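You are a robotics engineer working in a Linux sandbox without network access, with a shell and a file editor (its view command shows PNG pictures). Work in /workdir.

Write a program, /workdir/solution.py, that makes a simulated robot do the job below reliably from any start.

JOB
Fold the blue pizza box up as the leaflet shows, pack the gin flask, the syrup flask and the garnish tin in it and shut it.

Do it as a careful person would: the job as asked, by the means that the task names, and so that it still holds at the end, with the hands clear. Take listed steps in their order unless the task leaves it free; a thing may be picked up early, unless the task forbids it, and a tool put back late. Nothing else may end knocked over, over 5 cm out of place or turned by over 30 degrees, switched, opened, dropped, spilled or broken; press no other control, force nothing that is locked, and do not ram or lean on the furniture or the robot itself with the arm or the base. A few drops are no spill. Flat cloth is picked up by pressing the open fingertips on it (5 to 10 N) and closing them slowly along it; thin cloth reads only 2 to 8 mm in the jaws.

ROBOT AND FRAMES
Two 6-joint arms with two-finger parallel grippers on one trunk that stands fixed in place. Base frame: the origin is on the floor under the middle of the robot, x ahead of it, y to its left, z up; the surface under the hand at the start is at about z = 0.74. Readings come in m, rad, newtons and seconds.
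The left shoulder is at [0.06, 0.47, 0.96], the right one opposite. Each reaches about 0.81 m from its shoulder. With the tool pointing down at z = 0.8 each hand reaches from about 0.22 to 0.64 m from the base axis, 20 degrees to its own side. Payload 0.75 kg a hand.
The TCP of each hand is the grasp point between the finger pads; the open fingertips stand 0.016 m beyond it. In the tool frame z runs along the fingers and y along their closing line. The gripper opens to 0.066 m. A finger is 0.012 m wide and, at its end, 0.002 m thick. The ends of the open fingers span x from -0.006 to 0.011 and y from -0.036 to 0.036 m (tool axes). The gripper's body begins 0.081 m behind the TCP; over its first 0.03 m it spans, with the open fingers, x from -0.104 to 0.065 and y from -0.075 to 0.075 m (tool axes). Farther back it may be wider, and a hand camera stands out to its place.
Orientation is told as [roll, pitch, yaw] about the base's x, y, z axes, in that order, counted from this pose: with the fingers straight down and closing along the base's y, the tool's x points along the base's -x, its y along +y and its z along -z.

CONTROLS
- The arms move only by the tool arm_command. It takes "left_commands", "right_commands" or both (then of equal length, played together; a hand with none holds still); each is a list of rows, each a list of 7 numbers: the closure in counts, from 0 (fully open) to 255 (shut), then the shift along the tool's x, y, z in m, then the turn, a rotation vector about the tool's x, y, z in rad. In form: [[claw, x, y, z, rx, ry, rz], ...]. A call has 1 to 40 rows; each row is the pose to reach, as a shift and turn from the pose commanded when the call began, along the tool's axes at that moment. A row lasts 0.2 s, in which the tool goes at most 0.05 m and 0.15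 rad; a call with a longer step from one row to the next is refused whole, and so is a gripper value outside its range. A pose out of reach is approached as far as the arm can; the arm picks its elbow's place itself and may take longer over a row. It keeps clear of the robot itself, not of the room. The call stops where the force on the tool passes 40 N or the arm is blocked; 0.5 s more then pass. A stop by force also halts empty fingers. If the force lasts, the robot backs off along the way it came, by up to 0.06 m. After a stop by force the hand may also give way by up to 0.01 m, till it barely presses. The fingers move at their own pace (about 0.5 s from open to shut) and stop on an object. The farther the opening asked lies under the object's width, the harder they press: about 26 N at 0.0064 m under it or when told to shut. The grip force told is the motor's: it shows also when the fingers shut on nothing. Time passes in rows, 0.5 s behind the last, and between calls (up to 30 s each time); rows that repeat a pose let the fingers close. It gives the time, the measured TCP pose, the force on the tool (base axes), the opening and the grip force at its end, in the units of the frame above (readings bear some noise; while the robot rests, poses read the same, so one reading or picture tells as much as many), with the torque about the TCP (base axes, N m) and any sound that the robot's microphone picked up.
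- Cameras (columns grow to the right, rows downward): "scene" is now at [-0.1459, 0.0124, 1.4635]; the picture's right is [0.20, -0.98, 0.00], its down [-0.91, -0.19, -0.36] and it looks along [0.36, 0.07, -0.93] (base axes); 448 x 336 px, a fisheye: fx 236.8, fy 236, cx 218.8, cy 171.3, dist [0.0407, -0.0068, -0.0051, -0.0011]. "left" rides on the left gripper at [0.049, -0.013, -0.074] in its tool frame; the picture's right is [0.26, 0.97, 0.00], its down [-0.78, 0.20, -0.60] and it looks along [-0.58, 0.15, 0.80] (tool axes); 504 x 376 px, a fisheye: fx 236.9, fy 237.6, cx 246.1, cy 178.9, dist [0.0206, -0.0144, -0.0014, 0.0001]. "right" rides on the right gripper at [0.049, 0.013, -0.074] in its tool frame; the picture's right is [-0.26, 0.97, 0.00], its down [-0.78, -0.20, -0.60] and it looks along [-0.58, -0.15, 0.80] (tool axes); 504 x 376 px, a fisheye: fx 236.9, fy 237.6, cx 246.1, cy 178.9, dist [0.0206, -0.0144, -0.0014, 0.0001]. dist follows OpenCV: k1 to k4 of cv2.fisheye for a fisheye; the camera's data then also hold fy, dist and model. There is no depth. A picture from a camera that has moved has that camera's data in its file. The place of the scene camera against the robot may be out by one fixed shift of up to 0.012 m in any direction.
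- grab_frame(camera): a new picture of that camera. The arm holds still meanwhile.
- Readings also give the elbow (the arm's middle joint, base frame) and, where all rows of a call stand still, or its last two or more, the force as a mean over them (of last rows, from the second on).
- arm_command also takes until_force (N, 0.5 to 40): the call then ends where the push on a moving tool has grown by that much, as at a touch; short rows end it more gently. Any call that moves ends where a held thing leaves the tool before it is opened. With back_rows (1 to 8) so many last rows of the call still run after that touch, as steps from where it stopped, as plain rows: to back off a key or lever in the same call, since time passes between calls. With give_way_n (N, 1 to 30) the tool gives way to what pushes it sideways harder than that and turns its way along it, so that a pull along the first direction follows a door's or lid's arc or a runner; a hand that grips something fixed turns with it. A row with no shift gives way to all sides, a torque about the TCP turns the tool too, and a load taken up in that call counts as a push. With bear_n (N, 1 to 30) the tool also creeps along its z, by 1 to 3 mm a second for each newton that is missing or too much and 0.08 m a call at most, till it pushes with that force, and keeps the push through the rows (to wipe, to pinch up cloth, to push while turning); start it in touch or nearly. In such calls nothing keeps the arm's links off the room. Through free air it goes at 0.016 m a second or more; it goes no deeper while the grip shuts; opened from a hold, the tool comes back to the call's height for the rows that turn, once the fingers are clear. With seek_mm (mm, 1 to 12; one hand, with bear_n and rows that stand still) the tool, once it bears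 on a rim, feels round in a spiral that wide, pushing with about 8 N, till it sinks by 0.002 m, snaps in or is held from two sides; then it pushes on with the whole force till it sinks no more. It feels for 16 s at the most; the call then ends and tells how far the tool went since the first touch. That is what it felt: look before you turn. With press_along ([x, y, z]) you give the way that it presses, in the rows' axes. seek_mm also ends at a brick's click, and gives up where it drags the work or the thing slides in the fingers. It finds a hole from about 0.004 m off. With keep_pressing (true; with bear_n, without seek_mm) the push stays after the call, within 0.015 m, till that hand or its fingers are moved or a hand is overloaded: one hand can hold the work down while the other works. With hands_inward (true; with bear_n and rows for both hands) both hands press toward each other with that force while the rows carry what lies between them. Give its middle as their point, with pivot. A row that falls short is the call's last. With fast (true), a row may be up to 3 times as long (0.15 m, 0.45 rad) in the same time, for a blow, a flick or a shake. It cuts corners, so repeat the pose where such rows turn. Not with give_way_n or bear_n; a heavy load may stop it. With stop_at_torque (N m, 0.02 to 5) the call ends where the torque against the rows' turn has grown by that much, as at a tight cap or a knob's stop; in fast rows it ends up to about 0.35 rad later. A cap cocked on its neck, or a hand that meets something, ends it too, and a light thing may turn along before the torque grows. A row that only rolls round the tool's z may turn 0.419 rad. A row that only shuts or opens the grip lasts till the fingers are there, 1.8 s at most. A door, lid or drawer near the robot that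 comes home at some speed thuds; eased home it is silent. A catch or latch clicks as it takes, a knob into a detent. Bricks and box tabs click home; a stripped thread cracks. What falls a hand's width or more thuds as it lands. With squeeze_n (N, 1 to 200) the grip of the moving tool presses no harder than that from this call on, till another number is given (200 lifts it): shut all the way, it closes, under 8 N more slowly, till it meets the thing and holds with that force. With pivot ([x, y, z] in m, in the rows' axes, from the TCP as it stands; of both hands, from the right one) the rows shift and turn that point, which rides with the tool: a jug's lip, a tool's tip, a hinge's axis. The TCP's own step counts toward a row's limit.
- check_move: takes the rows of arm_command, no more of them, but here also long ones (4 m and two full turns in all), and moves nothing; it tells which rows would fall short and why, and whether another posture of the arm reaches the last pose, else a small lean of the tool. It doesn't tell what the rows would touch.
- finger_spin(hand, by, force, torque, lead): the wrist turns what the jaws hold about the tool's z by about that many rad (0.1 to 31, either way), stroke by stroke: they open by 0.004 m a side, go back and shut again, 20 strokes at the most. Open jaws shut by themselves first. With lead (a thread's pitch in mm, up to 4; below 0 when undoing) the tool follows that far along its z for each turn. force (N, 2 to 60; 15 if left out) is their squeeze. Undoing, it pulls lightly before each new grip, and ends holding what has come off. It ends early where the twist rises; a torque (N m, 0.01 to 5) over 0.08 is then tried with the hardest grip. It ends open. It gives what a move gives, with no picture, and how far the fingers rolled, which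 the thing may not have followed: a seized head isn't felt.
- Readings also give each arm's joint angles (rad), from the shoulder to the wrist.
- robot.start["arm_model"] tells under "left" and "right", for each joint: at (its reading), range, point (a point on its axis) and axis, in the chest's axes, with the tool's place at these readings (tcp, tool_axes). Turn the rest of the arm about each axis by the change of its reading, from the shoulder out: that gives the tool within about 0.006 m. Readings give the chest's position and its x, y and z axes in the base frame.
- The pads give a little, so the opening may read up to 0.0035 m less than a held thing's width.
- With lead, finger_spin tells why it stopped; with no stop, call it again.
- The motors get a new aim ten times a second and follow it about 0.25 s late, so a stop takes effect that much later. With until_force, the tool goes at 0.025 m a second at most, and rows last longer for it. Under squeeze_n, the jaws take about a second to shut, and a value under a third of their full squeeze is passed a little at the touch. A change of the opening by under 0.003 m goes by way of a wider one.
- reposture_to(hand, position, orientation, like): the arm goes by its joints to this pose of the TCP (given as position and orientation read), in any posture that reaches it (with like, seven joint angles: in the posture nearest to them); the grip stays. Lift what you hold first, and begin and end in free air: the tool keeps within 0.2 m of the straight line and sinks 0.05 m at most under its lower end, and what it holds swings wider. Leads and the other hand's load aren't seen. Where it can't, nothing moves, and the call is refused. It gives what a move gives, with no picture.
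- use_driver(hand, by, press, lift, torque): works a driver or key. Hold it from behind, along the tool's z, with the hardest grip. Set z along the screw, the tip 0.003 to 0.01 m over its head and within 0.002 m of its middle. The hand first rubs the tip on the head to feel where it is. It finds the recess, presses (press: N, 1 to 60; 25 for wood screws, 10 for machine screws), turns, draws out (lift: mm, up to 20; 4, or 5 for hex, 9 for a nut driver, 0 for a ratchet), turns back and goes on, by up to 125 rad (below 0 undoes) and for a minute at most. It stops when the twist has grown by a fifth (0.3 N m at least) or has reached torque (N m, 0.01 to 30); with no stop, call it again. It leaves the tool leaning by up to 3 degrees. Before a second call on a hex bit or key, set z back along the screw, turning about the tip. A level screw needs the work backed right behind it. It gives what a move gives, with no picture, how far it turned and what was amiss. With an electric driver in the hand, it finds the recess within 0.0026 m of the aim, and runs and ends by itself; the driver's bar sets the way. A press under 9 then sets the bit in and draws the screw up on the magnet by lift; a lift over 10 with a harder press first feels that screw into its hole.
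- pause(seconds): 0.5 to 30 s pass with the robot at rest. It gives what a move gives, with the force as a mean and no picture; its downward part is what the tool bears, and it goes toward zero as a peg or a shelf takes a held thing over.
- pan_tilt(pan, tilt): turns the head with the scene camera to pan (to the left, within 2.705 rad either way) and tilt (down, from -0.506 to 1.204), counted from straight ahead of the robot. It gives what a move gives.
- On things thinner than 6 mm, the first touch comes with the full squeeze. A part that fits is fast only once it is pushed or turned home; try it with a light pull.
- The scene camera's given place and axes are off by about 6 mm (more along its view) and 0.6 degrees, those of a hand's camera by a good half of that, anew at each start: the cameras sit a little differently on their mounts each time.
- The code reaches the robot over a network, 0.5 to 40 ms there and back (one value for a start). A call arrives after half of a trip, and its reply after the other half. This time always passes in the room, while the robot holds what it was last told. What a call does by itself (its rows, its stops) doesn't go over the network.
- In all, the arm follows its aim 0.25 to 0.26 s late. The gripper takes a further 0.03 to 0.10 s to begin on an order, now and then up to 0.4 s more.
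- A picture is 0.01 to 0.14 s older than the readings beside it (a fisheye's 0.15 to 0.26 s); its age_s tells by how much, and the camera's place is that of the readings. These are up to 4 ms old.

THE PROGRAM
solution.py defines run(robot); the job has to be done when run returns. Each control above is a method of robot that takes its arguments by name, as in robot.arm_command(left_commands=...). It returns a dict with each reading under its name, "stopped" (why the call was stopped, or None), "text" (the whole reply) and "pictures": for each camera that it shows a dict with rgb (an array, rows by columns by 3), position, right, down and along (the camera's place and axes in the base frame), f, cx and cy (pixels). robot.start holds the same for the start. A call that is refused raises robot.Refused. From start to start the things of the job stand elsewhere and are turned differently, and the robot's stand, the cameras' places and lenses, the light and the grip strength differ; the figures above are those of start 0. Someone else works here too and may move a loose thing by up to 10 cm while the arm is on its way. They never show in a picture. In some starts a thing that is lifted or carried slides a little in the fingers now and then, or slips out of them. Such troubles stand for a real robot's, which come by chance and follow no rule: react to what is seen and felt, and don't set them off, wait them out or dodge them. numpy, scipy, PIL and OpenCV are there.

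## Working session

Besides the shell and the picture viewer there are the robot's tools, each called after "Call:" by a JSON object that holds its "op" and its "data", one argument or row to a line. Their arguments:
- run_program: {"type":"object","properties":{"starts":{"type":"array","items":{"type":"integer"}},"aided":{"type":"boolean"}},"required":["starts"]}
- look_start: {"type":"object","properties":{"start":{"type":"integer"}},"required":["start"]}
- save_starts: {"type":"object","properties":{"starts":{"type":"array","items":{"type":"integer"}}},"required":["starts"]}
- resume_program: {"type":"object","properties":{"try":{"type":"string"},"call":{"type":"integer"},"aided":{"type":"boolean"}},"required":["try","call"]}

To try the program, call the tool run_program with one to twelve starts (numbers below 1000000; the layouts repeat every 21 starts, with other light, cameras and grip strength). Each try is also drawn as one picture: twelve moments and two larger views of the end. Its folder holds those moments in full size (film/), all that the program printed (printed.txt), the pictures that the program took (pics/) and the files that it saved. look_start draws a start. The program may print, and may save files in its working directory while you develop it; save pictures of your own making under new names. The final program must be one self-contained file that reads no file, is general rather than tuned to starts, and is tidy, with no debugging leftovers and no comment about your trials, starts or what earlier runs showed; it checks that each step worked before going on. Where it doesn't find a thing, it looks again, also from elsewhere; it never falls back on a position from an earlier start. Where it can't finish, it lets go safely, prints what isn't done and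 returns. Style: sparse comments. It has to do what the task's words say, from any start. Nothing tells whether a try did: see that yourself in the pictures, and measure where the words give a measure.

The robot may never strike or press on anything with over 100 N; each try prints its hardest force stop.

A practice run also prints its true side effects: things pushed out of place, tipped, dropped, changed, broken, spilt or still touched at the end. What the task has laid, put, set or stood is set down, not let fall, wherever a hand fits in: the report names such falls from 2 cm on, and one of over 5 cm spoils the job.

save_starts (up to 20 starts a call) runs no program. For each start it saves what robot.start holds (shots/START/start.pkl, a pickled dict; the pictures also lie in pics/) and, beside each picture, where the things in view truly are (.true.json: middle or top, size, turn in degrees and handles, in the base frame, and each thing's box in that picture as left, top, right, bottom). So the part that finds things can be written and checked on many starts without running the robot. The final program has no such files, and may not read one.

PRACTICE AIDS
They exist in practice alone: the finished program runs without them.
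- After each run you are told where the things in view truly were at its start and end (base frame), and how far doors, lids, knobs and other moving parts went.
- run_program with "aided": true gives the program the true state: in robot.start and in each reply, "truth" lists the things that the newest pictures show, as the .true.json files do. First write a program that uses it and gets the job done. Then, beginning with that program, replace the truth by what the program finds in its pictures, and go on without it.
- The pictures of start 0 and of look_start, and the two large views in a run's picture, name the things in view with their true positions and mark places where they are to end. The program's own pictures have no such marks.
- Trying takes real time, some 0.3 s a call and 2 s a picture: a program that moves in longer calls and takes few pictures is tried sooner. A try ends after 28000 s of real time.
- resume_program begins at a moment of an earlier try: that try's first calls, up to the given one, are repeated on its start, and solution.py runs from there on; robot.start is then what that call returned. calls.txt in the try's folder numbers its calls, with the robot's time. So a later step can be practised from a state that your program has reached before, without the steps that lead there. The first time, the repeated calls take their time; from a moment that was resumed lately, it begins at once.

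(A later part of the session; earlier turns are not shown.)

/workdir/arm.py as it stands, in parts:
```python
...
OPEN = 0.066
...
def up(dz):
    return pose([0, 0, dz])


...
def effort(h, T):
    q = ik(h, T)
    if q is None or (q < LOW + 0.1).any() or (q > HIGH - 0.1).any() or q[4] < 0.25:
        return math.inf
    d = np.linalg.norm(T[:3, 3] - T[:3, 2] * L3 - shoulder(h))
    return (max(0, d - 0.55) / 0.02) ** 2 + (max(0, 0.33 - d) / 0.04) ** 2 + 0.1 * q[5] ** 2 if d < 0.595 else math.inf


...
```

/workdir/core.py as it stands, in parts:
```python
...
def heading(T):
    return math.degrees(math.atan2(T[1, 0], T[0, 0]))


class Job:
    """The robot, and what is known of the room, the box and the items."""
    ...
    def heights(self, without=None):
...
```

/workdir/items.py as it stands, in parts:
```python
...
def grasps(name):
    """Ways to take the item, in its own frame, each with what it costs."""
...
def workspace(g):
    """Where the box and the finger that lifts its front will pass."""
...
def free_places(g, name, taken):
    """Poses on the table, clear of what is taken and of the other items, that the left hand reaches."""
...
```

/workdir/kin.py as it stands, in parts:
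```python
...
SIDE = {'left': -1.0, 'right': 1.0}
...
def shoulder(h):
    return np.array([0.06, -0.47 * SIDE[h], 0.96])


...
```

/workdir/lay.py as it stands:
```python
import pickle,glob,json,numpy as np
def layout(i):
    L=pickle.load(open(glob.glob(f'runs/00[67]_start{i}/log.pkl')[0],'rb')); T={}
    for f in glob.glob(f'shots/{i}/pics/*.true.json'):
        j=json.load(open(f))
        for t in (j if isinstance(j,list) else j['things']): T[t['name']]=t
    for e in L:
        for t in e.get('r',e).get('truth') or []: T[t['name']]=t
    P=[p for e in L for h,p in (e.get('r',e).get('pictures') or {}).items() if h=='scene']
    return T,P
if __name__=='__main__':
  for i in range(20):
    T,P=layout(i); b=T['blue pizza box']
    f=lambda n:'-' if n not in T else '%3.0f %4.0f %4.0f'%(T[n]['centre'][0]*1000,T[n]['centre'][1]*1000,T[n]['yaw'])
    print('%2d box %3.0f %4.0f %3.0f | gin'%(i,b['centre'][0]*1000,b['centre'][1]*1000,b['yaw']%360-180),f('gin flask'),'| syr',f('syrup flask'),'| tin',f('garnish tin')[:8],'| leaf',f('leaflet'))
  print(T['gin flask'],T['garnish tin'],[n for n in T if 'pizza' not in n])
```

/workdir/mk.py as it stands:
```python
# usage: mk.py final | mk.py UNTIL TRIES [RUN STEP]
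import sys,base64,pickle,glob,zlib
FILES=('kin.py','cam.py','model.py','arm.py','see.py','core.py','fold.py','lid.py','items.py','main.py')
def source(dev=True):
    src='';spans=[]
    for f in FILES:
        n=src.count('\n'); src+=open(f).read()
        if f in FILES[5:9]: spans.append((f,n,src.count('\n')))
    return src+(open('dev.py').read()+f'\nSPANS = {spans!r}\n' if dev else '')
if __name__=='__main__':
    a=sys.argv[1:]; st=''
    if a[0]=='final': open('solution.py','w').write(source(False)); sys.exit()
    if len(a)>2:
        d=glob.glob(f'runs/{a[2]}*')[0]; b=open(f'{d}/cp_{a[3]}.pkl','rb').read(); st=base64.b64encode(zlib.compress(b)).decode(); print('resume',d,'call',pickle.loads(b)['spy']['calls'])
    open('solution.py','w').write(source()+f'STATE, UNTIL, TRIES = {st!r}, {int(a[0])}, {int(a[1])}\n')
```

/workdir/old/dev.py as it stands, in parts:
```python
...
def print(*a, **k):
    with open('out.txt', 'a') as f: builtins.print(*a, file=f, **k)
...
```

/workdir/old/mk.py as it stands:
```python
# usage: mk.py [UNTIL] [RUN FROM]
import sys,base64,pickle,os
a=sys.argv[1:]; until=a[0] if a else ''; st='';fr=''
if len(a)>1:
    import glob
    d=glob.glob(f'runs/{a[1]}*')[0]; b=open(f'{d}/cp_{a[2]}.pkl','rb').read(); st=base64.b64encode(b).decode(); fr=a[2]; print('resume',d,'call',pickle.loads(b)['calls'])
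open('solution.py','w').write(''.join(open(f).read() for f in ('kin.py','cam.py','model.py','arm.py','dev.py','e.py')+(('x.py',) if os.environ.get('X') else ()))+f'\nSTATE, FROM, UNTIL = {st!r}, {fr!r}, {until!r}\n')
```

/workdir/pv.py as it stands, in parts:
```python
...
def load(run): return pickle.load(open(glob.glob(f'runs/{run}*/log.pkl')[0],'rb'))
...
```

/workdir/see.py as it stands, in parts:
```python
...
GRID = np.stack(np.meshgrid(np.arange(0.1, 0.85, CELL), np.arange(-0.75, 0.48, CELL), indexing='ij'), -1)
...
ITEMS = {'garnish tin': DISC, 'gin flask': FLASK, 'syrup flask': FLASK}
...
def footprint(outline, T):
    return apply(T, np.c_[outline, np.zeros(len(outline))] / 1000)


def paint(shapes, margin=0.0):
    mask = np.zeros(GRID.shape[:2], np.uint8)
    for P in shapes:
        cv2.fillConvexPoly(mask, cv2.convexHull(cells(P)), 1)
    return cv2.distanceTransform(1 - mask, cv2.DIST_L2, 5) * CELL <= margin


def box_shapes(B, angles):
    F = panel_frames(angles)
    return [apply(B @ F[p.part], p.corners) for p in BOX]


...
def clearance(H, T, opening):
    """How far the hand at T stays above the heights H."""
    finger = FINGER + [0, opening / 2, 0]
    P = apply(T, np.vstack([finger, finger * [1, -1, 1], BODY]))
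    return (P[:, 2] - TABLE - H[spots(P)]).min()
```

```bash
cd /workdir && cat arm.py
```

```text
TABLE = 0.74
OPEN = 0.066
FRICTION = np.array([3, 20, 9, 5, 5, 5]) / 1000
SAG = np.array([0, 14, -2, 0, 12, 0]) / 1000
YIELD = np.array([5.5, 3.5, 2.3, 10, 8, 40]) / 1000
LOW = np.array([-3.0, -1.75, 0.25, -3.0, -1.8, -3.0])
HIGH = np.array([3.0, 1.18, 3.0, 3.0, 2.15, 3.0])
PARK = {'left': pose([0.26, 0.27, 1.1], R0), 'right': pose([0.25, -0.42, 1.08], R0)}


class Failed(Exception):
    pass


def blend(A, B, k):
    return pose(A[:3, 3] + (B[:3, 3] - A[:3, 3]) * k, A[:3, :3] @ expR(logR(A[:3, :3].T @ B[:3, :3]) * k))


def apart(A, B):
    return np.linalg.norm(A[:3, 3] - B[:3, 3]), np.linalg.norm(logR(A[:3, :3].T @ B[:3, :3]))


def up(dz):
    return pose([0, 0, dz])


def claw(opening):
    return int(round(255 * (1 - np.clip(opening / OPEN, 0, 1))))


def hand(tip, R, y=0.0):
    """The TCP pose that puts a fingertip, y mm along the closing line, at tip (mm)."""
    return pose(np.array(tip) / 1000 - R @ [0.0035, y / 1000, 0.016], R)


def aim(heading, roll=0, pitch=0):
    """Fingers down, closing along the heading; roll leans the hand along that line, pitch across it."""
    return Rz(D(heading - 90)) @ R0 @ Rx(-D(roll)) @ Ry(-D(pitch))


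def axes(y, z):
    y = np.array(y, float) / np.linalg.norm(y)
    z = z - y * (y @ z)
    z /= np.linalg.norm(z)
    return np.c_[np.cross(y, z), y, z]


def effort(h, T):
    q = ik(h, T)
    if q is None or (q < LOW + 0.1).any() or (q > HIGH - 0.1).any() or q[4] < 0.25:
        return math.inf
    d = np.linalg.norm(T[:3, 3] - T[:3, 2] * L3 - shoulder(h))
    return (max(0, d - 0.55) / 0.02) ** 2 + (max(0, 0.33 - d) / 0.04) ** 2 + 0.1 * q[5] ** 2 if d < 0.595 else math.inf


def drawn_in(h, T):
    w = T[:3, 3] - T[:3, 2] * L3 - shoulder(h)
    k = min(1, math.sqrt(max(0.0, 0.597 ** 2 - w[2] ** 2)) / math.hypot(*w[:2]))
    return pose(w * [k - 1, k - 1, 0]) @ T


class Arm:
    """One arm: keeps the commanded pose and leads the joints by their friction and sag."""

    def __init__(self, rig, h):
        self.rig, self.h = rig, h
        self.trim = np.zeros(6)
        self.sync()
        self.sent = fk(h, self.q - SAG / 2)
        self.grip = claw(self.opening())
        self.mount = mount_guess(h)
        self.finger(0)

    def sync(self):
        self.want = self.sent = self.read()
        self.q = ik(self.h, self.want, q6(self.rig.last, self.h))
        self.lead, self.force = np.zeros(6), np.zeros(3)

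    def finger(self, y):
        """Names the fingertip that works next, by its place on the closing line in mm."""
        self.spot = np.array([0.0035, y / 1000, 0.016])

    def read(self):
        r = self.rig.last
        return pose(r[self.h + '_position'], rpy2R(r[self.h + '_orientation']))

    def tip(self, frame):
        return apply(np.linalg.inv(frame) @ self.read(), self.spot) * 1000

    def opening(self):
        return self.rig.last[self.h + '_opening']

    def squeeze(self):
        return self.rig.last[self.h + '_grasp_force']

    def parked(self):
        return apart(self.want, PARK[self.h])[0] < 0.02

    def solve(self, T, near=None):
        q = ik(self.h, T, self.q if near is None else near)
        return q if q is not None and (q > LOW).all() and (q < HIGH).all() else None

    def strain(self, q, force):
        """How far the joints give when the fingertip pushes with this force."""
        R, J = fk(self.h, q, True)
        return YIELD * (J.T @ np.r_[force, np.cross(R @ self.spot, force)])

    def command(self):
        return fk(self.h, self.q + self.lead * FRICTION - SAG + self.trim + self.strain(self.q, self.force))

    def check(self, poses):
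        start, q = self.want, self.q
        for T in poses:
            for k in np.linspace(0, 1, 9)[1:]:
                q = self.solve(blend(start, T, k), q)
                if q is None:
                    raise Failed('the %s hand cannot reach %s' % (self.h, np.round(T[:3, 3], 3)))
            start = T

    def plan(self, T, opening, push, step, turn):
        """Commanded poses and claw values along the straight way to T."""
        out, start, F0, F = [], self.want, self.force, np.array(push, float)
        d, a = apart(start, T)
        n = max(1, math.ceil(max(d / step, a / turn, np.linalg.norm(F - F0) / 4) - 1e-6))
        self.grip = self.grip if opening is None else claw(opening)
        for k in range(1, n + 1):
            q = ik(self.h, blend(start, T, k / n), self.q)
            self.lead = np.clip(self.lead + (q - self.q) / 0.003 + self.strain(q, (F - F0) / n) / 0.006, -1, 1)
            self.q, self.force = q, F0 + (F - F0) * k / n
            out.append((self.command(), self.grip))
        self.want = T
        return out

    def spaced(self, plan):
        out, last = [], self.sent
        for C, grip in plan:
            d, a = apart(last, C)
            n = max(1, math.ceil(max(d / 0.048, a / 0.145)))
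            out += [(blend(last, C, k / n), grip) for k in range(1, n + 1)]
            last = C
        return out

    def rows(self, plan):
        inv = np.linalg.inv(self.sent)
        self.sent = plan[-1][0]
        return [[grip, *map(float, (inv @ C)[:3, 3]), *map(float, logR((inv @ C)[:3, :3]))] for C, grip in plan]

    def move(self, *poses, opening=None, push=(0, 0, 0), step=0.03, turn=0.1, hold=0):
        self.check(poses)
        opening, push = (v if isinstance(v, list) else [v] * len(poses) for v in (opening, push))
        plan = [row for leg in zip(poses, opening, push) for row in self.plan(*leg, step, turn)]
        play({self: plan + plan[-1:] * hold})

    def go(self, T, opening=None, clear=0.05):
        """Rises, crosses by the joints above all that stands in the way, and comes down to T."""
        H = cv2.dilate(self.rig.heights(), np.ones((9, 9)))
        q1 = ik(self.h, T)
        if q1 is None:
            raise Failed('the %s hand cannot reach %s' % (self.h, np.round(T[:3, 3], 3)))
        n = 1 + int(np.abs(q1 - self.q).max() / 0.14)
        way = [fk(self.h, q) for q in np.linspace(self.q, q1, 3 * n + 1)]
        least = [P[2, 3] + max(0.02 - clearance(H, P, OPEN), TABLE + clear - apply(P, [0, 0, 0.016])[2]) for P in way]
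        way = [drawn_in(self.h, up(max(0, z - P[2, 3])) @ P) for P, z in zip(way, maximum_filter1d(least, 5))][::3]
        self.move(*way, T, opening=[None] + [opening] * (n + 1), step=0.04, turn=0.14)

    def rise(self, dz=0.03):
        self.move(up(dz) @ self.want, step=0.012)

    def jaws(self, opening, hold=2):
        self.grip = claw(opening)
        play({self: [(self.sent, self.grip)] * hold})

    def pinch(self, least=0.001, most=0.006):
        self.jaws(0, 4)
        if not least < self.opening() < most:
            raise Failed('the %s hand missed its hold' % self.h)

    def rest(self):
        """Drops the lead: the joints' friction keeps the pose and the push."""
        self.lead = np.zeros(6)
        play({self: [(self.command(), self.grip)]})

    def settle(self, T, tol=0.0015):
        """Goes to T in free air and takes out what the readings show is left."""
        self.move(T, step=0.02)
        for _ in range(3):
            now = self.read()
            d, a = apart(now, T)
            if d < tol and a < 6 * tol:
                break
            q = ik(self.h, now, self.q)
            sent = ik(self.h, self.sent, q)
            self.trim = np.clip(sent - q + SAG - self.lead * FRICTION, -0.025, 0.025)
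            self.want, self.q = now, q
            self.move(T)

    def camera(self, loaded=False):
        self.rig.pause(0.5)
        cam = Cam(self.rig.frame(self.h))
        C = self.read() @ self.mount
        cam.p, cam.R = C[:3, 3], C[:3, :3]
        cam.view = clear_view(cam, self.h, self.opening(), loaded)
        return cam


def play(plans):
    """Sends the arms' plans in step. Any stop resets the commanded poses of both arms."""
    rig, forced = next(iter(plans)).rig, 0
    while any(plans.values()):
        plans = {a: a.spaced(plan) for a, plan in plans.items()}
        n = max(map(len, plans.values()))
        plans = {a: [plan[k * len(plan) // n] for k in range(n)] for a, plan in plans.items()}
        r = rig.send(**{a.h + '_commands': a.rows(plan[:40]) for a, plan in plans.items()})
        stop = r['stopped'] or ''
        row, forced = re.search(r'row (\d+)', stop), forced + ('force' in stop)
        if row and ('held thing' in stop or 'force' in stop and forced < 2):
            # Card that brushes the jaws counts as a lost load, and the joints' friction as force, so the move goes on.
            for a in rig.left, rig.right:
                plans[a] = plans[a][int(row[1]) - 1:] if a in plans else [(a.sent, a.grip)]
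                (C, grip), a.sent = plans[a][0], a.read()
                n = 2 + int(apart(a.sent, C)[0] / 0.02)
                plans[a][:0] = [(blend(a.sent, C, k / n), grip) for k in range(1, n)]
        elif stop or 'out of reach' in r['text']:
            for a in rig.left, rig.right:
                a.sync()
            raise Failed(stop or 'an arm was held back')
        else:
            plans = {a: plan[40:] for a, plan in plans.items()}


def together(legs, step=0.01):
    """Moves both arms leg by leg in step; legs maps each arm to its poses and its push."""
    plans = {a: [] for a in legs}
    for a, (poses, _) in legs.items():
        a.check(poses)
    for leg in zip(*(poses for poses, _ in legs.values())):
        parts = [a.plan(T, None, legs[a][1], step, 0.1) for a, T in zip(legs, leg)]
        n = max(map(len, parts))
        for plan, part in zip(plans.values(), parts):
            plan += [part[k * len(part) // n] for k in range(n)]
    play(plans)
```

```bash
cd /workdir && grep -n 'gin=' runs/080_start20/out.txt | tail -12 | cut -c1-150; grep -n 'def clearance' -B22 -A22 see.py; cat lib.py; cat dry.py
```

```text
243:#253 carry:68<make_room:140 l[141 178 38] o39 f32.8 gin=491,31,90,2,41
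244:#254 set_down:88<carry:74 l[145 179 37] o39 f32.7 gin=495,32,91,2,39
246:#256 set_down:88<carry:74 l[146 180 39] o39 f33.3 gin=497,32,91,2,42
247:#257 set_down:91<carry:74 l[162 179 10] o39 f33.4 s+=91 e++=-45 gin=512,30,91,2,12
258:#269 slide:92<crack:110 r[93 -50 28] o2 f33.0 box=411,-117,-7,0 gin=565,34,81,0,11 gar=400,116,-50,0,12
376:#402 carry:64<make_room:140 l[238 141 17] o40 f32.5 gin=575,36,65,9,14
377:#403 carry:67<make_room:140 l[236 144 50] o40 f33.4 gin=573,39,65,9,47
378:#404 carry:68<make_room:140 l[146 154 42] o40 f32.9 gin=495,58,18,10,39
379:#405 set_down:88<carry:74 l[147 152 37] o40 f32.9 gin=496,55,18,10,35
380:#406 set_down:88<carry:74 l[152 151 39] o40 f32.9 gin=500,54,18,11,36
381:#407 set_down:91<carry:74 l[162 126 17] o40 f32.6 gin=512,30,18,10,14
382:#408 set_down:92<carry:74 l[161 126 10] o46 f0.1 gin=511,29,18,0,11
269-    way = np.roll(P, -1, 0) - P
270-    inside = ((grid[:, None] - P) * (way[:, ::-1] * [-1, 1])).sum(2).min(1) > -1e-3
271-    return np.c_[grid[inside], np.full(inside.sum(), 3)] / 1000
272-
273-
274-FACES = {name: face_points(panel[3]) for name, panel in PANELS.items()}
275-FINGER = np.array([(x, y, 16 - s) for s in (0, 12, 24, 36, 48) for x in (-4 - s / 8, 3.5, 10 + s / 8) for y in (0, 1.5 + 0.31 * s, 3 + 0.62 * s)]) / 1000
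276-BODY = np.array([(x, y, -81) for x in range(-104, 70, 13) for w in [75 if abs(x) < 30 else 30] for y in np.linspace(-w, w, 7)]) / 1000
277-
278-
279-def box_heights(B, angles):
280-    F = panel_frames(angles)
281-    P = np.vstack([apply(B @ F[name], points) for name, points in FACES.items()])
282-    H = np.zeros(GRID.shape[:2], np.float32)
283-    np.maximum.at(H, spots(P), np.float32(P[:, 2] - TABLE))
284-    return H
285-
286-
287-def spots(P):
288-    return tuple(np.clip(cells(P)[:, ::-1], 0, np.array(GRID.shape[:2]) - 1).T)
289-
290-
291:def clearance(H, T, opening):
292-    """How far the hand at T stays above the heights H."""
293-    finger = FINGER + [0, opening / 2, 0]
294-    P = apply(T, np.vstack([finger, finger * [1, -1, 1], BODY]))
295-    return (P[:, 2] - TABLE - H[spots(P)]).min()
import pickle,glob,sys,time,builtins
def load(*files):
    exec(''.join(open(f).read() for f in files), globals())
def log(run): return pickle.load(open(glob.glob(f'runs/{run}*/log.pkl')[0],'rb'))
# usage: dry.py layouts... : reach / leaflet check without the robot
import sys,pickle,time
from mk import source
from lay import layout
exec(source()+"STATE=''\n")
say=builtins.print
Failed.__init__=lambda e,*a:(Exception.__init__(e,*a),print('    FAILED',where(),*a))[0]
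class Mock:
    class Refused(Exception): pass
    def __init__(s,i):
        s.start=pickle.load(open(f'shots/{i}/start.pkl','rb')); s.r=dict(s.start,text='',stopped=None); s.T,s.P=layout(i)
    def arm_command(s,**kw):
        for h in SIDE:
            if h+'_commands' in kw:
                a=getattr(g,h); T=fk(h,a.q); s.r[h+'_position']=T[:3,3]; s.r[h+'_orientation']=Rot.from_matrix(T[:3,:3]@R0).as_euler('xyz'); s.r[h+'_opening']=max(.002,OPEN*(1-a.grip/255)); s.r[h+'_grasp_force']=15; s.r[h+'_joint angles']=np.insert(a.q,2,0)
        s.r['t']+=.2*len(list(kw.values())[0])+.5; s.n=getattr(s,'n',0)+1
        return dict(s.r)
    def pause(s,seconds): s.r['t']+=seconds; return dict(s.r)
plan0=Arm.plan
def plan(a,T,*r):
    out=plan0(a,T,*r); w=where()
    d=np.linalg.norm(T[:3,3]-T[:3,2]*L3-shoulder(a.h)); c=clearance(g.room-(g.room<.001),T,OPEN*(1-a.grip/255))
    if d>.592: warn[w+' far']=max(warn.get(w+' far',0),round(d*1000))
    if c<0: warn[w+' room']=min(warn.get(w+' room',0),round(c*1000))
    if np.abs(a.q[[3,5]]).max()>2.9: warn[w+' wrist']=round(np.abs(a.q[[3,5]]).max(),2)
    if abs(a.q[4])<.12: warn[w+' sing']=round(a.q[4],2)
    return out
Arm.plan=plan; Arm.pinch=lambda a,*r:a.jaws(0)
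def look(g,*a,**k): g.options=[{}]; return g.B
Job.look=look; Job.watch=lambda g,*a:look(g) is not None; Job.survey=lambda g:g.park()
def spot(g,a,n,b=0): return True
holds=lambda a,n:True
sd=set_down
def set_down(a,T,name): sd(a,T,name); V and print('    ',a.h,name,np.round(T[:2,3]*1000),'lean %.0f'%math.degrees(math.acos(-T[2,2])))
V='-v' in sys.argv; last=int(sys.argv[sys.argv.index('-u')+1]) if '-u' in sys.argv else 99
for i in [int(x) for x in sys.argv[1:(sys.argv+['-v']).index('-u' if '-u' in sys.argv else '-v')]]:
    m=Mock(i); g=Job(m); warn={}; b=m.T['blue pizza box']; g.B=planar(*b['centre'][:2],D(b['yaw']-180)); t0=time.time()
    g.items={n:planar(*m.T[n]['centre'][:2],D(m.T[n]['yaw'])) for n in ITEMS}
    cam=Cam(m.P[-1]); cam.view=clear_view(cam,'scene'); B=find_box(cam,g.B,{},[[0]],.05)[0]; cam.p+=(g.B-Sight(cam,B,{},{},(.008,.008,.05),(0,0,.008,0,0,0),B[:3,3],gap=3,reaches=(12,6)).B)[:3,3]
    map_table(g,cam); g.park(); print(i)
    for what,done,step in STEPS[1:last]:
        try:
            for k in range(3):
                if not done(g): step(g); g.clicks=2*('click' in what)
            if not done(g): print('   NOT DONE',what)
            if 'ready' in what and in_the_way(g): print('   in the way',in_the_way(g))
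        except Failed as e: break
    print('   t %.0f calls %d cpu %.0f'%(m.r['t'],m.n,time.time()-t0),warn)
```

```bash
cd /workdir && sed -n '228,262p;360,385p' runs/080_start20/out.txt | cut -c1-170; cat > t.py <<'EOF'
import sys,pickle,glob
from mk import source
exec(source()+"STATE=''\n")
class R:
    class Refused(Exception): pass
    start=pickle.load(open('shots/0/start.pkl','rb'))
g=Job(R); st=pickle.load(open('runs/080_start20/cp_15.pkl','rb')); st.pop('step'); st.pop('spy')
for h in SIDE: vars(getattr(g,h)).update(st.pop(h))
vars(g).update(st)
name='gin flask'
print({k:(T[:2,3].round(3).tolist(),heading(T)) for k,T in g.items.items()}, g.B[:3,3], g.options, g.angles)
H=cv2.dilate(g.heights(name), np.ones((3, 3)))
for a in g.left,g.right:
  for c,G,sq in grasps(name):
    if sq:
        T=g.items[name]@G
        print(a.h,'%.1f'%c, 'eff %.1f %.1f'%(effort(a.h,T),effort(a.h,T@up(-.08))), [round(1000*clearance(H,T@up(-d),OPEN)) for d in (0,.02,.04,.08)], T[:3,2].round(2)*100)
print(len(free_places(g,name,paint(box_shapes(g.B,g.angles),.035))))
cv2.imwrite('v/a.png',cv2.resize(np.dstack([np.uint8(np.clip(H*1500,0,255)),np.uint8(g.table*80),np.uint8(paint([footprint(ITEMS[name],g.items[name])])*255)])[::-1,::-1].transpose(1,0,2),None,fx=3,fy=3,interpolation=0))
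EOF
python3 t.py
```

```text
   see #239 look:89<fold_side:219 173/174 odd5 local[-3 -5 1] world[1 -5] -1 s+:91(95) e++:-28(-42)
-- 3 crease the near side: call 239 t 372
#240 park:49<survey:105 r[-94 -279 328] o66 f0.0
   see #241 watch:101<survey:106 174/181 odd4 local[1 -3 0] world[1 -3] 0 
   items #242 survey:110 gin[0 -2 2] syr[4 -3 2] gar[0 0 0]
#243 carry:58<make_room:140 l[-55 228 79] o66 f0.1
   items #245 spot:37<carry:59 gin[-3 4 -8] gar[0 0 0]
   item gin[0 5 -1] z0
#246 carry:62<make_room:140 l[-79 228 41] o66 f0.0
#247 carry:62<make_room:140 l[-79 231 39] o66 f0.0
#248 carry:62<make_room:140 l[-80 229 40] o66 f0.0
#249 carry:63<make_room:140 l[-97 226 10] o66 f0.0
#250 carry:64<make_room:140 l[-98 226 9] o39 f32.8
#251 carry:67<make_room:140 l[-98 227 48] o39 f32.6 gin=291,98,-82,0,50
#252 carry:68<make_room:140 l[137 182 63] o39 f33.2 gin=488,33,95,4,66
#253 carry:68<make_room:140 l[141 178 38] o39 f32.8 gin=491,31,90,2,41
#254 set_down:88<carry:74 l[145 179 37] o39 f32.7 gin=495,32,91,2,39
#255 set_down:88<carry:74 l[145 181 34] o39 f32.8
#256 set_down:88<carry:74 l[146 180 39] o39 f33.3 gin=497,32,91,2,42
#257 set_down:91<carry:74 l[162 179 10] o39 f33.4 s+=91 e++=-45 gin=512,30,91,2,12
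#258 set_down:92<carry:74 l[159 183 9] o46 f0.0
#259 set_down:93<carry:74 l[118 179 88] o66 f0.0 e++=-42
   items #261 spot:37<carry:76 gin[5 5 -1] syr[-17 6 172]
   item gin[2 4 -2] z0
#262 park:49<make_room:141 l[-130 394 349] o66 f0.1
#263 park:49<make_room:141 l[-139 400 352] o66 f0.1
#264 take_wall:82<crack:109 r[93 -49 75] o40 f0.1
   see #266 look:89<take_wall:83 128/132 odd23 local[-6 2 2] world[-3 -1] 1 s+:83(91)
#267 take_wall:84<crack:109 r[89 -51 29] o40 f0.0
#268 take_wall:85<crack:109 r[92 -52 28] o2 f33.1 box=354,-135,-4,0
#269 slide:92<crack:110 r[93 -50 28] o2 f33.0 box=411,-117,-7,0 gin=565,34,81,0,11 gar=400,116,-50,0,12
#270 press:22<crack:113 l[-101 21 47] o66 f0.0
   see #272 look:89<press:23 116/125 odd2 local[0 4 -1] world[1 1] -1 s+:83(91)
#273 press:24<crack:113 l[-105 22 25] o3 f0.0
#274 press:25<crack:113 l[-107 23 15] o3 f0.1
#386 fold_ears:251 r[-45 -104 89] o66 f0.1
   see #388 look:89<fold_ears:252 241/252 odd8 local[6 -7 2] world[6 -9] -2 e--:88(89)
#389 fold_ears:253 l[5 182 37] o66 f0.0
-- 6 crease the front wall: call 389 t 722
#390 park:49<survey:105 l[-88 392 351] o66 f0.1
#391 park:49<survey:105 r[-124 -298 328] o66 f0.0
   see #392 watch:101<survey:106 188/190 odd1 local[3 -3 0] world[3 -3] -0 s+:95(90)
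   items #393 survey:110 gin[7 -1 -2] syr[1 -3 2] gar[44 -127 0]
#394 carry:58<make_room:140 l[174 155 68] o66 f0.1
   items #396 spot:37<carry:59 syr[37 6 -8] gin[-2 2 -2]
   item gin[10 1 -3] z0
#397 carry:62<make_room:140 l[212 150 40] o66 f0.0
#398 carry:62<make_room:140 l[213 149 40] o66 f0.0
#399 carry:62<make_room:140 l[211 151 36] o66 f0.1
#400 carry:62<make_room:140 l[211 150 37] o66 f0.0
#401 carry:63<make_room:140 l[237 142 17] o66 f0.1
#402 carry:64<make_room:140 l[238 141 17] o40 f32.5 gin=575,36,65,9,14
#403 carry:67<make_room:140 l[236 144 50] o40 f33.4 gin=573,39,65,9,47
#404 carry:68<make_room:140 l[146 154 42] o40 f32.9 gin=495,58,18,10,39
#405 set_down:88<carry:74 l[147 152 37] o40 f32.9 gin=496,55,18,10,35
#406 set_down:88<carry:74 l[152 151 39] o40 f32.9 gin=500,54,18,11,36
#407 set_down:91<carry:74 l[162 126 17] o40 f32.6 gin=512,30,18,10,14
#408 set_down:92<carry:74 l[161 126 10] o46 f0.1 gin=511,29,18,0,11
#409 set_down:93<carry:74 l[134 184 71] o66 f0.1
   items #411 spot:37<carry:76 syr[25 -18 2] gin[8 -24 -9]
   item gin[-1 -8 -7] z0
{'syrup flask': ([0.571, 0.096], -90.00000000000001), 'gin flask': ([0.511, 0.027], 20.0), 'garnish tin': ([0.36, -0.082], -16.922913563790775)} [ 0.4 -0.   0.7] [{}] {'base': 0.0, 'front': 90, 'top': 81, 'inner': 98, 'back': 39.39582579170787, 'lid': -1.9410335697522227, 'flap': 97.20983808669212, ('side', 1): 90, ('wing', 1): 58.56997045264715, ('ear', 1, 1): 90, ('ear', 1, -1): 92.56553921585606, ('side', -1): 90, ('wing', -1): 56.725449639952224, ('ear', -1, 1): 90, ('ear', -1, -1): 89.4025838802067}
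left 4.0 eff inf inf [5, 20, 36, 66] [-22.  60. -77.]
left 2.2 eff inf inf [6, 23, 40, 75] [-17.  47. -87.]
left 1.0 eff inf inf [6, 25, 44, 82] [-12.  32. -94.]
left 0.2 eff inf inf [4, 26, 46, 86] [ -6.  16. -98.]
left 0.0 eff inf inf [4, 24, 44, 84] [   0.    0. -100.]
left 0.2 eff inf inf [-9, 10, 30, 69] [  6. -16. -98.]
left 1.0 eff inf 0.4 [-12, 6, 25, 52] [ 12. -32. -94.]
left 2.2 eff 0.1 0.1 [-16, 1, 9, 34] [ 17. -47. -87.]
left 4.0 eff 0.1 0.2 [-21, -6, 1, 22] [ 22. -60. -77.]
left 6.2 eff 0.3 0.4 [-26, -7, -7, 12] [ 26. -72. -64.]
left 4.0 eff 0.4 0.3 [-22, -6, 1, 21] [ 22. -60. -77.]
left 2.2 eff 0.5 0.5 [-17, 0, 8, 33] [ 17. -47. -87.]
left 1.0 eff 2.3 0.7 [-13, 6, 25, 52] [ 12. -32. -94.]
left 0.2 eff inf inf [-10, 10, 30, 69] [  6. -16. -98.]
left 0.0 eff inf inf [4, 24, 44, 84] [   0.    0. -100.]
left 0.2 eff inf inf [4, 26, 46, 86] [ -6.  16. -98.]
left 1.0 eff inf inf [7, 26, 44, 82] [-12.  32. -94.]
left 2.2 eff inf inf [6, 24, 41, 76] [-17.  47. -87.]
left 4.0 eff inf inf [6, 21, 36, 67] [-22.  60. -77.]
left 6.2 eff inf inf [5, 18, 31, 57] [-26.  72. -64.]
right 4.0 eff inf inf [5, 20, 36, 66] [-22.  60. -77.]
right 2.2 eff inf inf [6, 23, 40, 75] [-17.  47. -87.]
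right 1.0 eff inf inf [6, 25, 44, 82] [-12.  32. -94.]
right 0.2 eff inf inf [4, 26, 46, 86] [ -6.  16. -98.]
right 0.0 eff inf inf [4, 24, 44, 84] [   0.    0. -100.]
right 0.2 eff inf inf [-9, 10, 30, 69] [  6. -16. -98.]
right 1.0 eff inf inf [-12, 6, 25, 52] [ 12. -32. -94.]
right 2.2 eff inf inf [-16, 1, 9, 34] [ 17. -47. -87.]
right 4.0 eff inf inf [-21, -6, 1, 22] [ 22. -60. -77.]
right 6.2 eff inf inf [-26, -7, -7, 12] [ 26. -72. -64.]
right 4.0 eff inf inf [-22, -6, 1, 21] [ 22. -60. -77.]
right 2.2 eff inf inf [-17, 0, 8, 33] [ 17. -47. -87.]
right 1.0 eff inf inf [-13, 6, 25, 52] [ 12. -32. -94.]
right 0.2 eff inf inf [-10, 10, 30, 69] [  6. -16. -98.]
right 0.0 eff inf inf [4, 24, 44, 84] [   0.    0. -100.]
right 0.2 eff inf inf [4, 26, 46, 86] [ -6.  16. -98.]
right 1.0 eff inf inf [7, 26, 44, 82] [-12.  32. -94.]
right 2.2 eff inf inf [6, 24, 41, 76] [-17.  47. -87.]
right 4.0 eff inf inf [6, 21, 36, 67] [-22.  60. -77.]
right 6.2 eff inf inf [5, 18, 31, 57] [-26.  72. -64.]
0
```

```bash
cd /workdir && cat > t.py <<'EOF'
import sys,pickle,glob
from mk import source
exec(source()+"STATE=''\n")
class R:
    class Refused(Exception): pass
    start=pickle.load(open('shots/0/start.pkl','rb'))
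def job(f):
    g=Job(R); st=pickle.load(open(f,'rb')); st.pop('step'); st.pop('spy')
    for h in SIDE: vars(getattr(g,h)).update(st.pop(h))
    vars(g).update(st); return g
def draw(g):
    im=np.zeros((*GRID.shape[:2],3),np.uint8); im[g.table]=90; im[g.room>.01]=(0,0,120)
    im[workspace(g)]+=np.uint8((80,0,0)); im[paint(box_shapes(g.B,g.angles))]+=np.uint8((70,60,0))
    for n,T in g.items.items(): im[paint([footprint(ITEMS[n],T)])]=(0,255,255)
    for h,c in ('left',(0,255,0)),('right',(255,0,255)):
        r=np.linalg.norm(GRID-shoulder(h)[:2],axis=2); im[abs(r-.64)<.003]=c
    return cv2.resize(im[::-1,::-1] if GRID[1,0,0]>GRID[0,0,0] else im[::-1,::-1].transpose(1,0,2),None,fx=2,fy=2,interpolation=0)
if __name__=='__main__':
    print(GRID.shape,GRID[0,0],GRID[-1,-1],GRID[1,0],ITEMS)
    ims=[draw(job(f'runs/080_start20/cp_{k}.pkl')) for k in (1,3,6,15)]
    cv2.imwrite('v/a.png',np.vstack([np.hstack(ims[:2]),np.hstack(ims[2:])]))
EOF
python3 t.py
```

```text
(250, 410, 2) [ 0.1 -0.8] [0.8 0.5] [ 0.1 -0.8] {'garnish tin': [(24.0, 0.0), (20.784609690826528, 11.999999999999998), (12.000000000000004, 20.784609690826528), (1.4695761589768238e-15, 24.0), (-11.999999999999995, 20.784609690826528), (-20.784609690826528, 11.999999999999998), (-24.0, 2.9391523179536475e-15), (-20.784609690826528, -12.000000000000004), (-12.00000000000001, -20.78460969082652), (-4.408728476930472e-15, -24.0), (12.000000000000004, -20.784609690826528), (20.78460969082652, -12.00000000000001)], 'gin flask': [(19, -46), (19, 22), (9, 28), (9, 46), (-9, 46), (-9, 28), (-19, 22), (-19, -46)], 'syrup flask': [(19, -46), (19, 22), (9, 28), (9, 46), (-9, 46), (-9, 28), (-19, 22), (-19, -46)]}
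```

View /workdir/v/a.png

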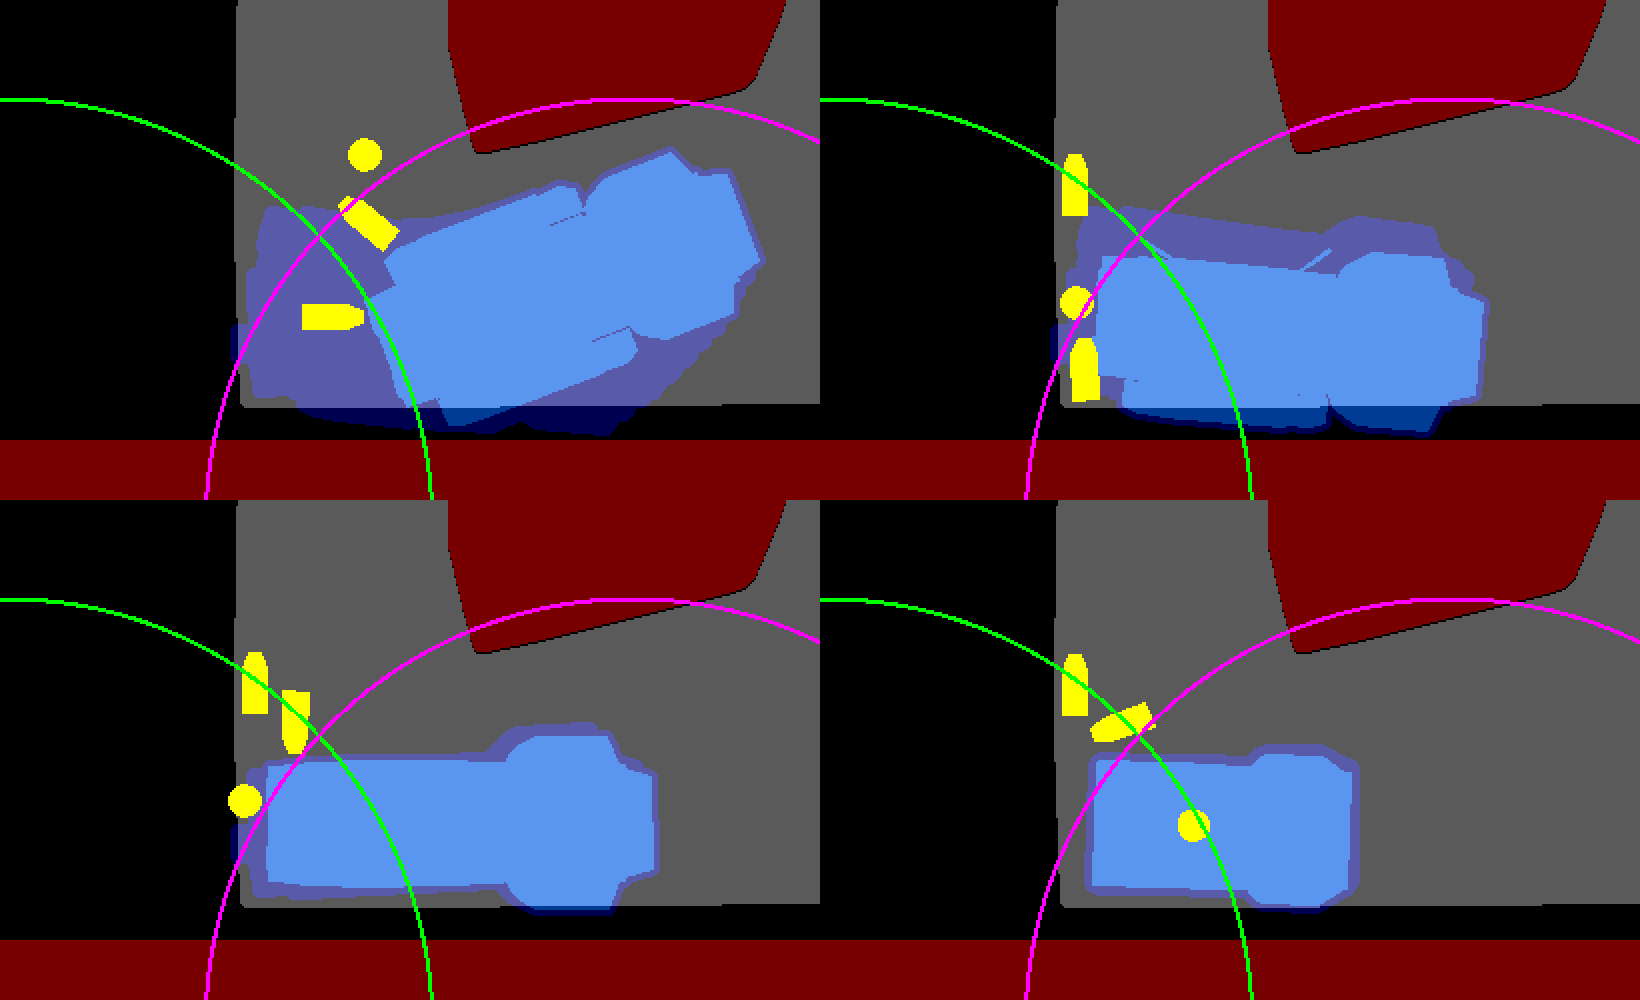

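```bash
cd /workdir && sed -i "s/g.clicks=2\*('click' in what)/g.clicks=2*(g.clicks>0 or 'roll' in what)/" dry.py && sed -i "s/map_table(g,cam); g.park(); print(i)/map_table(g,cam); g.park(); print(i,'left edge %.3f'%GRID[g.table\&(abs(GRID[...,0]-.45)<.02)][:,1].max(),'near %.3f'%GRID[g.table\&(abs(GRID[...,1])<.02)][:,0].min(),'leaflet',GRID[g.room>.12].min(0).round(2) if (g.room>.12).any() else 0,GRID[g.room>.12].max(0).round(2) if (g.room>.12).any() else 0)/" dry.py && nproc && for k in "0 1 2 3 4" "5 6 7 8 9" "10 11 12 13 14" "15 16 17 18 19 20"; do (python3 dry.py $k -v > "/tmp/dry_${k%% *}.txt" 2>&1 &) ; done; sleep 100; cat /tmp/dry_0.txt /tmp/dry_5.txt /tmp/dry_10.txt /tmp/dry_15.txt | cut -c1-170
```

```text
2
0 left edge 0.282 near 0.235 leaflet [ 0.7 -0.5] [ 0.8 -0.1]
     left garnish tin [360. -89.] lean 20
     left gin flask [392.  -4.] lean 10
     left syrup flask [328. -13.] lean 0
   t 804 calls 316 cpu 9 {'fold_ears:240 wrist': np.float64(2.9)}
1 left edge 0.384 near 0.232 leaflet [ 0.7 -0.3] [0.8 0.2]
     left gin flask [322. 153.] lean 0
     left garnish tin [360. -89.] lean 20
     left gin flask [392.  -4.] lean 10
     left syrup flask [328. -13.] lean 0
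   t 824 calls 327 cpu 17 {'fold_ears:240 wrist': np.float64(2.9)}
2 left edge 0.234 near 0.211 leaflet [ 0.6 -0.6] [ 0.8 -0.1]
     left syrup flask [283. 139.] lean 0
     left gin flask [407. 143.] lean 0
     left garnish tin [480. 174.] lean 30
     left garnish tin [360. -89.] lean 20
     left gin flask [392.  -4.] lean 10
     left syrup flask [328. -13.] lean 0
   t 851 calls 340 cpu 18 {'fold_ears:240 wrist': np.float64(2.9)}
3 left edge 0.381 near 0.208 leaflet [ 0.6 -0.5] [0.8 0. ]
     left gin flask [311. 167.] lean 0
     left garnish tin [358. -82.] lean 20
     left gin flask [392.  -4.] lean 10
     left syrup flask [328. -13.] lean 0
   t 811 calls 319 cpu 11 {'scoop:152<fold_side:184 room': -7, 'fold_ears:240 wrist': np.float64(2.9)}
4 left edge 0.276 near 0.214 leaflet [ 0.7 -0.4] [0.8 0.1]
     left syrup flask [433. 129.] lean 0
     left gin flask [297. 153.] lean 0
     left garnish tin [360. -89.] lean 20
     left gin flask [392. -11.] lean 10
     left syrup flask [328. -13.] lean 0
   t 844 calls 337 cpu 11 {'fold_ears:240 wrist': np.float64(2.9)}
5 left edge 0.180 near 0.238 leaflet [ 0.7 -0.7] [ 0.8 -0.2]
     left syrup flask [445. 144.] lean 30
     left gin flask [565. 116.] lean 20
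     right garnish tin [280. 131.] lean 30
     left garnish tin [360. -89.] lean 20
     left gin flask [392. -26.] lean 20
     left syrup flask [328. -13.] lean 0
   t 862 calls 348 cpu 12 {'fold_ears:240 wrist': np.float64(2.9)}
6 left edge 0.231 near 0.211 leaflet [ 0.7 -0.4] [0.8 0. ]
     left syrup flask [407. 203.] lean 41
     left gin flask [328. 166.] lean 0
     left garnish tin [360. -89.] lean 20
     left gin flask [392. -11.] lean 10
     left syrup flask [328. -13.] lean 0
   t 846 calls 338 cpu 20 {'fold_ears:240 wrist': np.float64(2.9)}
7 left edge 0.324 near 0.211 leaflet [ 0.6 -0.4] [0.8 0.1]
     left gin flask [297. 153.] lean 0
     left garnish tin [360. -89.] lean 20
     left gin flask [392. -11.] lean 10
     left syrup flask [328.  -6.] lean 0
   t 834 calls 327 cpu 13 {'fold_ears:240 wrist': np.float64(2.9)}
8 left edge 0.177 near 0.232 leaflet [ 0.7 -0.6] [ 0.8 -0.1]
     left syrup flask [459. 128.] lean 10
     left gin flask [552. 118.] lean 40
     left garnish tin [271. 124.] lean 10
     left garnish tin [360. -89.] lean 20
     left gin flask [392. -26.] lean 20
     left syrup flask [328.  -6.] lean 0
   t 848 calls 339 cpu 12 {'fold_ears:240 wrist': np.float64(2.9)}
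9 left edge 0.279 near 0.211 leaflet [ 0.6 -0.5] [ 0.8 -0.1]
     left syrup flask [453. 125.] lean 10
     left garnish tin [339. 157.] lean 0
     left garnish tin [360. -89.] lean 20
     left gin flask [392. -11.] lean 10
     left syrup flask [328.  -6.] lean 0
   t 841 calls 337 cpu 12 {'fold_ears:240 wrist': np.float64(2.9)}
10 left edge 0.336 near 0.208 leaflet [ 0.6 -0.4] [0.8 0.1]
     left gin flask [392. 143.] lean 0
     left garnish tin [360. -89.] lean 20
     left gin flask [392.  -4.] lean 10
     left syrup flask [328.  -6.] lean 0
   t 809 calls 319 cpu 12 {'fold_ears:240 wrist': np.float64(2.9)}
11 left edge 0.177 near 0.289 leaflet [ 0.7 -0.5] [ 0.8 -0.1]
     left syrup flask [414. 144.] lean 20
     left gin flask [534. 153.] lean 12
     left garnish tin [360. -87.] lean 30
     left gin flask [392. -11.] lean 10
     left syrup flask [328. -13.] lean 0
   t 838 calls 330 cpu 17 {'fold_ears:240 wrist': np.float64(2.9)}
12 left edge 0.339 near 0.202 leaflet [ 0.6 -0.5] [ 0.8 -0. ]
     left garnish tin [444. 133.] lean 0
     left garnish tin [360. -89.] lean 20
     left gin flask [392.  -4.] lean 10
     left syrup flask [498. 183.] lean 30
     left syrup flask [328.  -6.] lean 0
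   t 846 calls 337 cpu 16 {'fold_ears:240 wrist': np.float64(2.9)}
13 left edge 0.282 near 0.214 leaflet [ 0.7 -0.4] [0.8 0.1]
     left gin flask [487. 164.] lean 20
     left garnish tin [360. -89.] lean 20
     left gin flask [392.  -4.] lean 10
     left syrup flask [328. -13.] lean 0
   t 823 calls 327 cpu 11 {'fold_ears:240 wrist': np.float64(2.9)}
14 left edge 0.279 near 0.211 leaflet [ 0.6 -0.4] [0.8 0. ]
     left syrup flask [312. 153.] lean 0
     left gin flask [423. 159.] lean 0
     left garnish tin [358. -82.] lean 20
     left gin flask [392. -11.] lean 10
     left syrup flask [328. -13.] lean 0
   t 844 calls 337 cpu 12 {'fold_ears:240 wrist': np.float64(2.9)}
15 left edge 0.171 near 0.214 leaflet [ 0.6 -0.6] [ 0.8 -0.2]
     right syrup flask [353.  44.] lean 32
     left syrup flask [513. 144.] lean 10
     left gin flask [427. 129.] lean 0
     right garnish tin [277. 130.] lean 20
     left garnish tin [360. -89.] lean 20
     left gin flask [392.  -4.] lean 10
     left syrup flask [328. -11.] lean 10
   t 885 calls 352 cpu 14 {'fold_ears:240 wrist': np.float64(2.9)}
16 left edge 0.225 near 0.244 leaflet [ 0.7 -0.5] [ 0.8 -0.1]
     left syrup flask [380. 143.] lean 0
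     left gin flask [277. 136.] lean 0
     left garnish tin [360. -89.] lean 20
     left gin flask [392.  -4.] lean 10
     left syrup flask [328.  -6.] lean 0
   t 852 calls 338 cpu 20 {'fold_ears:240 wrist': np.float64(2.9)}
17 left edge 0.228 near 0.214 leaflet [ 0.7 -0.5] [ 0.8 -0.1]
     left gin flask [376. 145.] lean 0
     left garnish tin [456. 172.] lean 10
     left garnish tin [360. -89.] lean 20
     left gin flask [392. -11.] lean 10
     left syrup flask [328. -26.] lean 20
   t 836 calls 337 cpu 13 {'fold_ears:240 wrist': np.float64(2.9)}
18 left edge 0.177 near 0.211 leaflet [ 0.7 -0.6] [ 0.8 -0.1]
     left syrup flask [402. 129.] lean 0
     left gin flask [266. 129.] lean 10
     right garnish tin [381.  59.] lean 40
     left garnish tin [508. 142.] lean 0
     left garnish tin [360. -89.] lean 20
     left gin flask [328. -13.] lean 0
     left syrup flask [392. -11.] lean 10
   t 922 calls 370 cpu 15 {'park:49 far': 597, 'fold_ears:240 wrist': np.float64(2.9)}
19 left edge 0.324 near 0.235 leaflet [ 0.7 -0.5] [0.8 0. ]
     left gin flask [439. 133.] lean 0
     left garnish tin [360. -87.] lean 30
     left gin flask [392. -11.] lean 10
     left syrup flask [328. -13.] lean 0
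   t 820 calls 327 cpu 9 {'fold_ears:240 wrist': np.float64(2.9)}
Traceback (most recent call last):
  File "/workdir/dry.py", line 37, in <module>
    m=Mock(i); g=Job(m); warn={}; b=m.T['blue pizza box']; g.B=planar(*b['centre'][:2],D(b['yaw']-180)); t0=time.time()
  File "/workdir/dry.py", line 11, in __init__
    s.start=pickle.load(open(f'shots/{i}/start.pkl','rb')); s.r=dict(s.start,text='',stopped=None); s.T,s.P=layout(i)
                        ~~~~^^^^^^^^^^^^^^^^^^^^^^^^^^^^^
FileNotFoundError: [Errno 2] No such file or directory: 'shots/20/start.pkl'
```

Call:
{"op": "save_starts", "data": {
  "starts": [20]
}}

```text
shots/20: start.pkl, pics/000_scene.true.json, pics/000_right.true.json, pics/000_left.true.json
```

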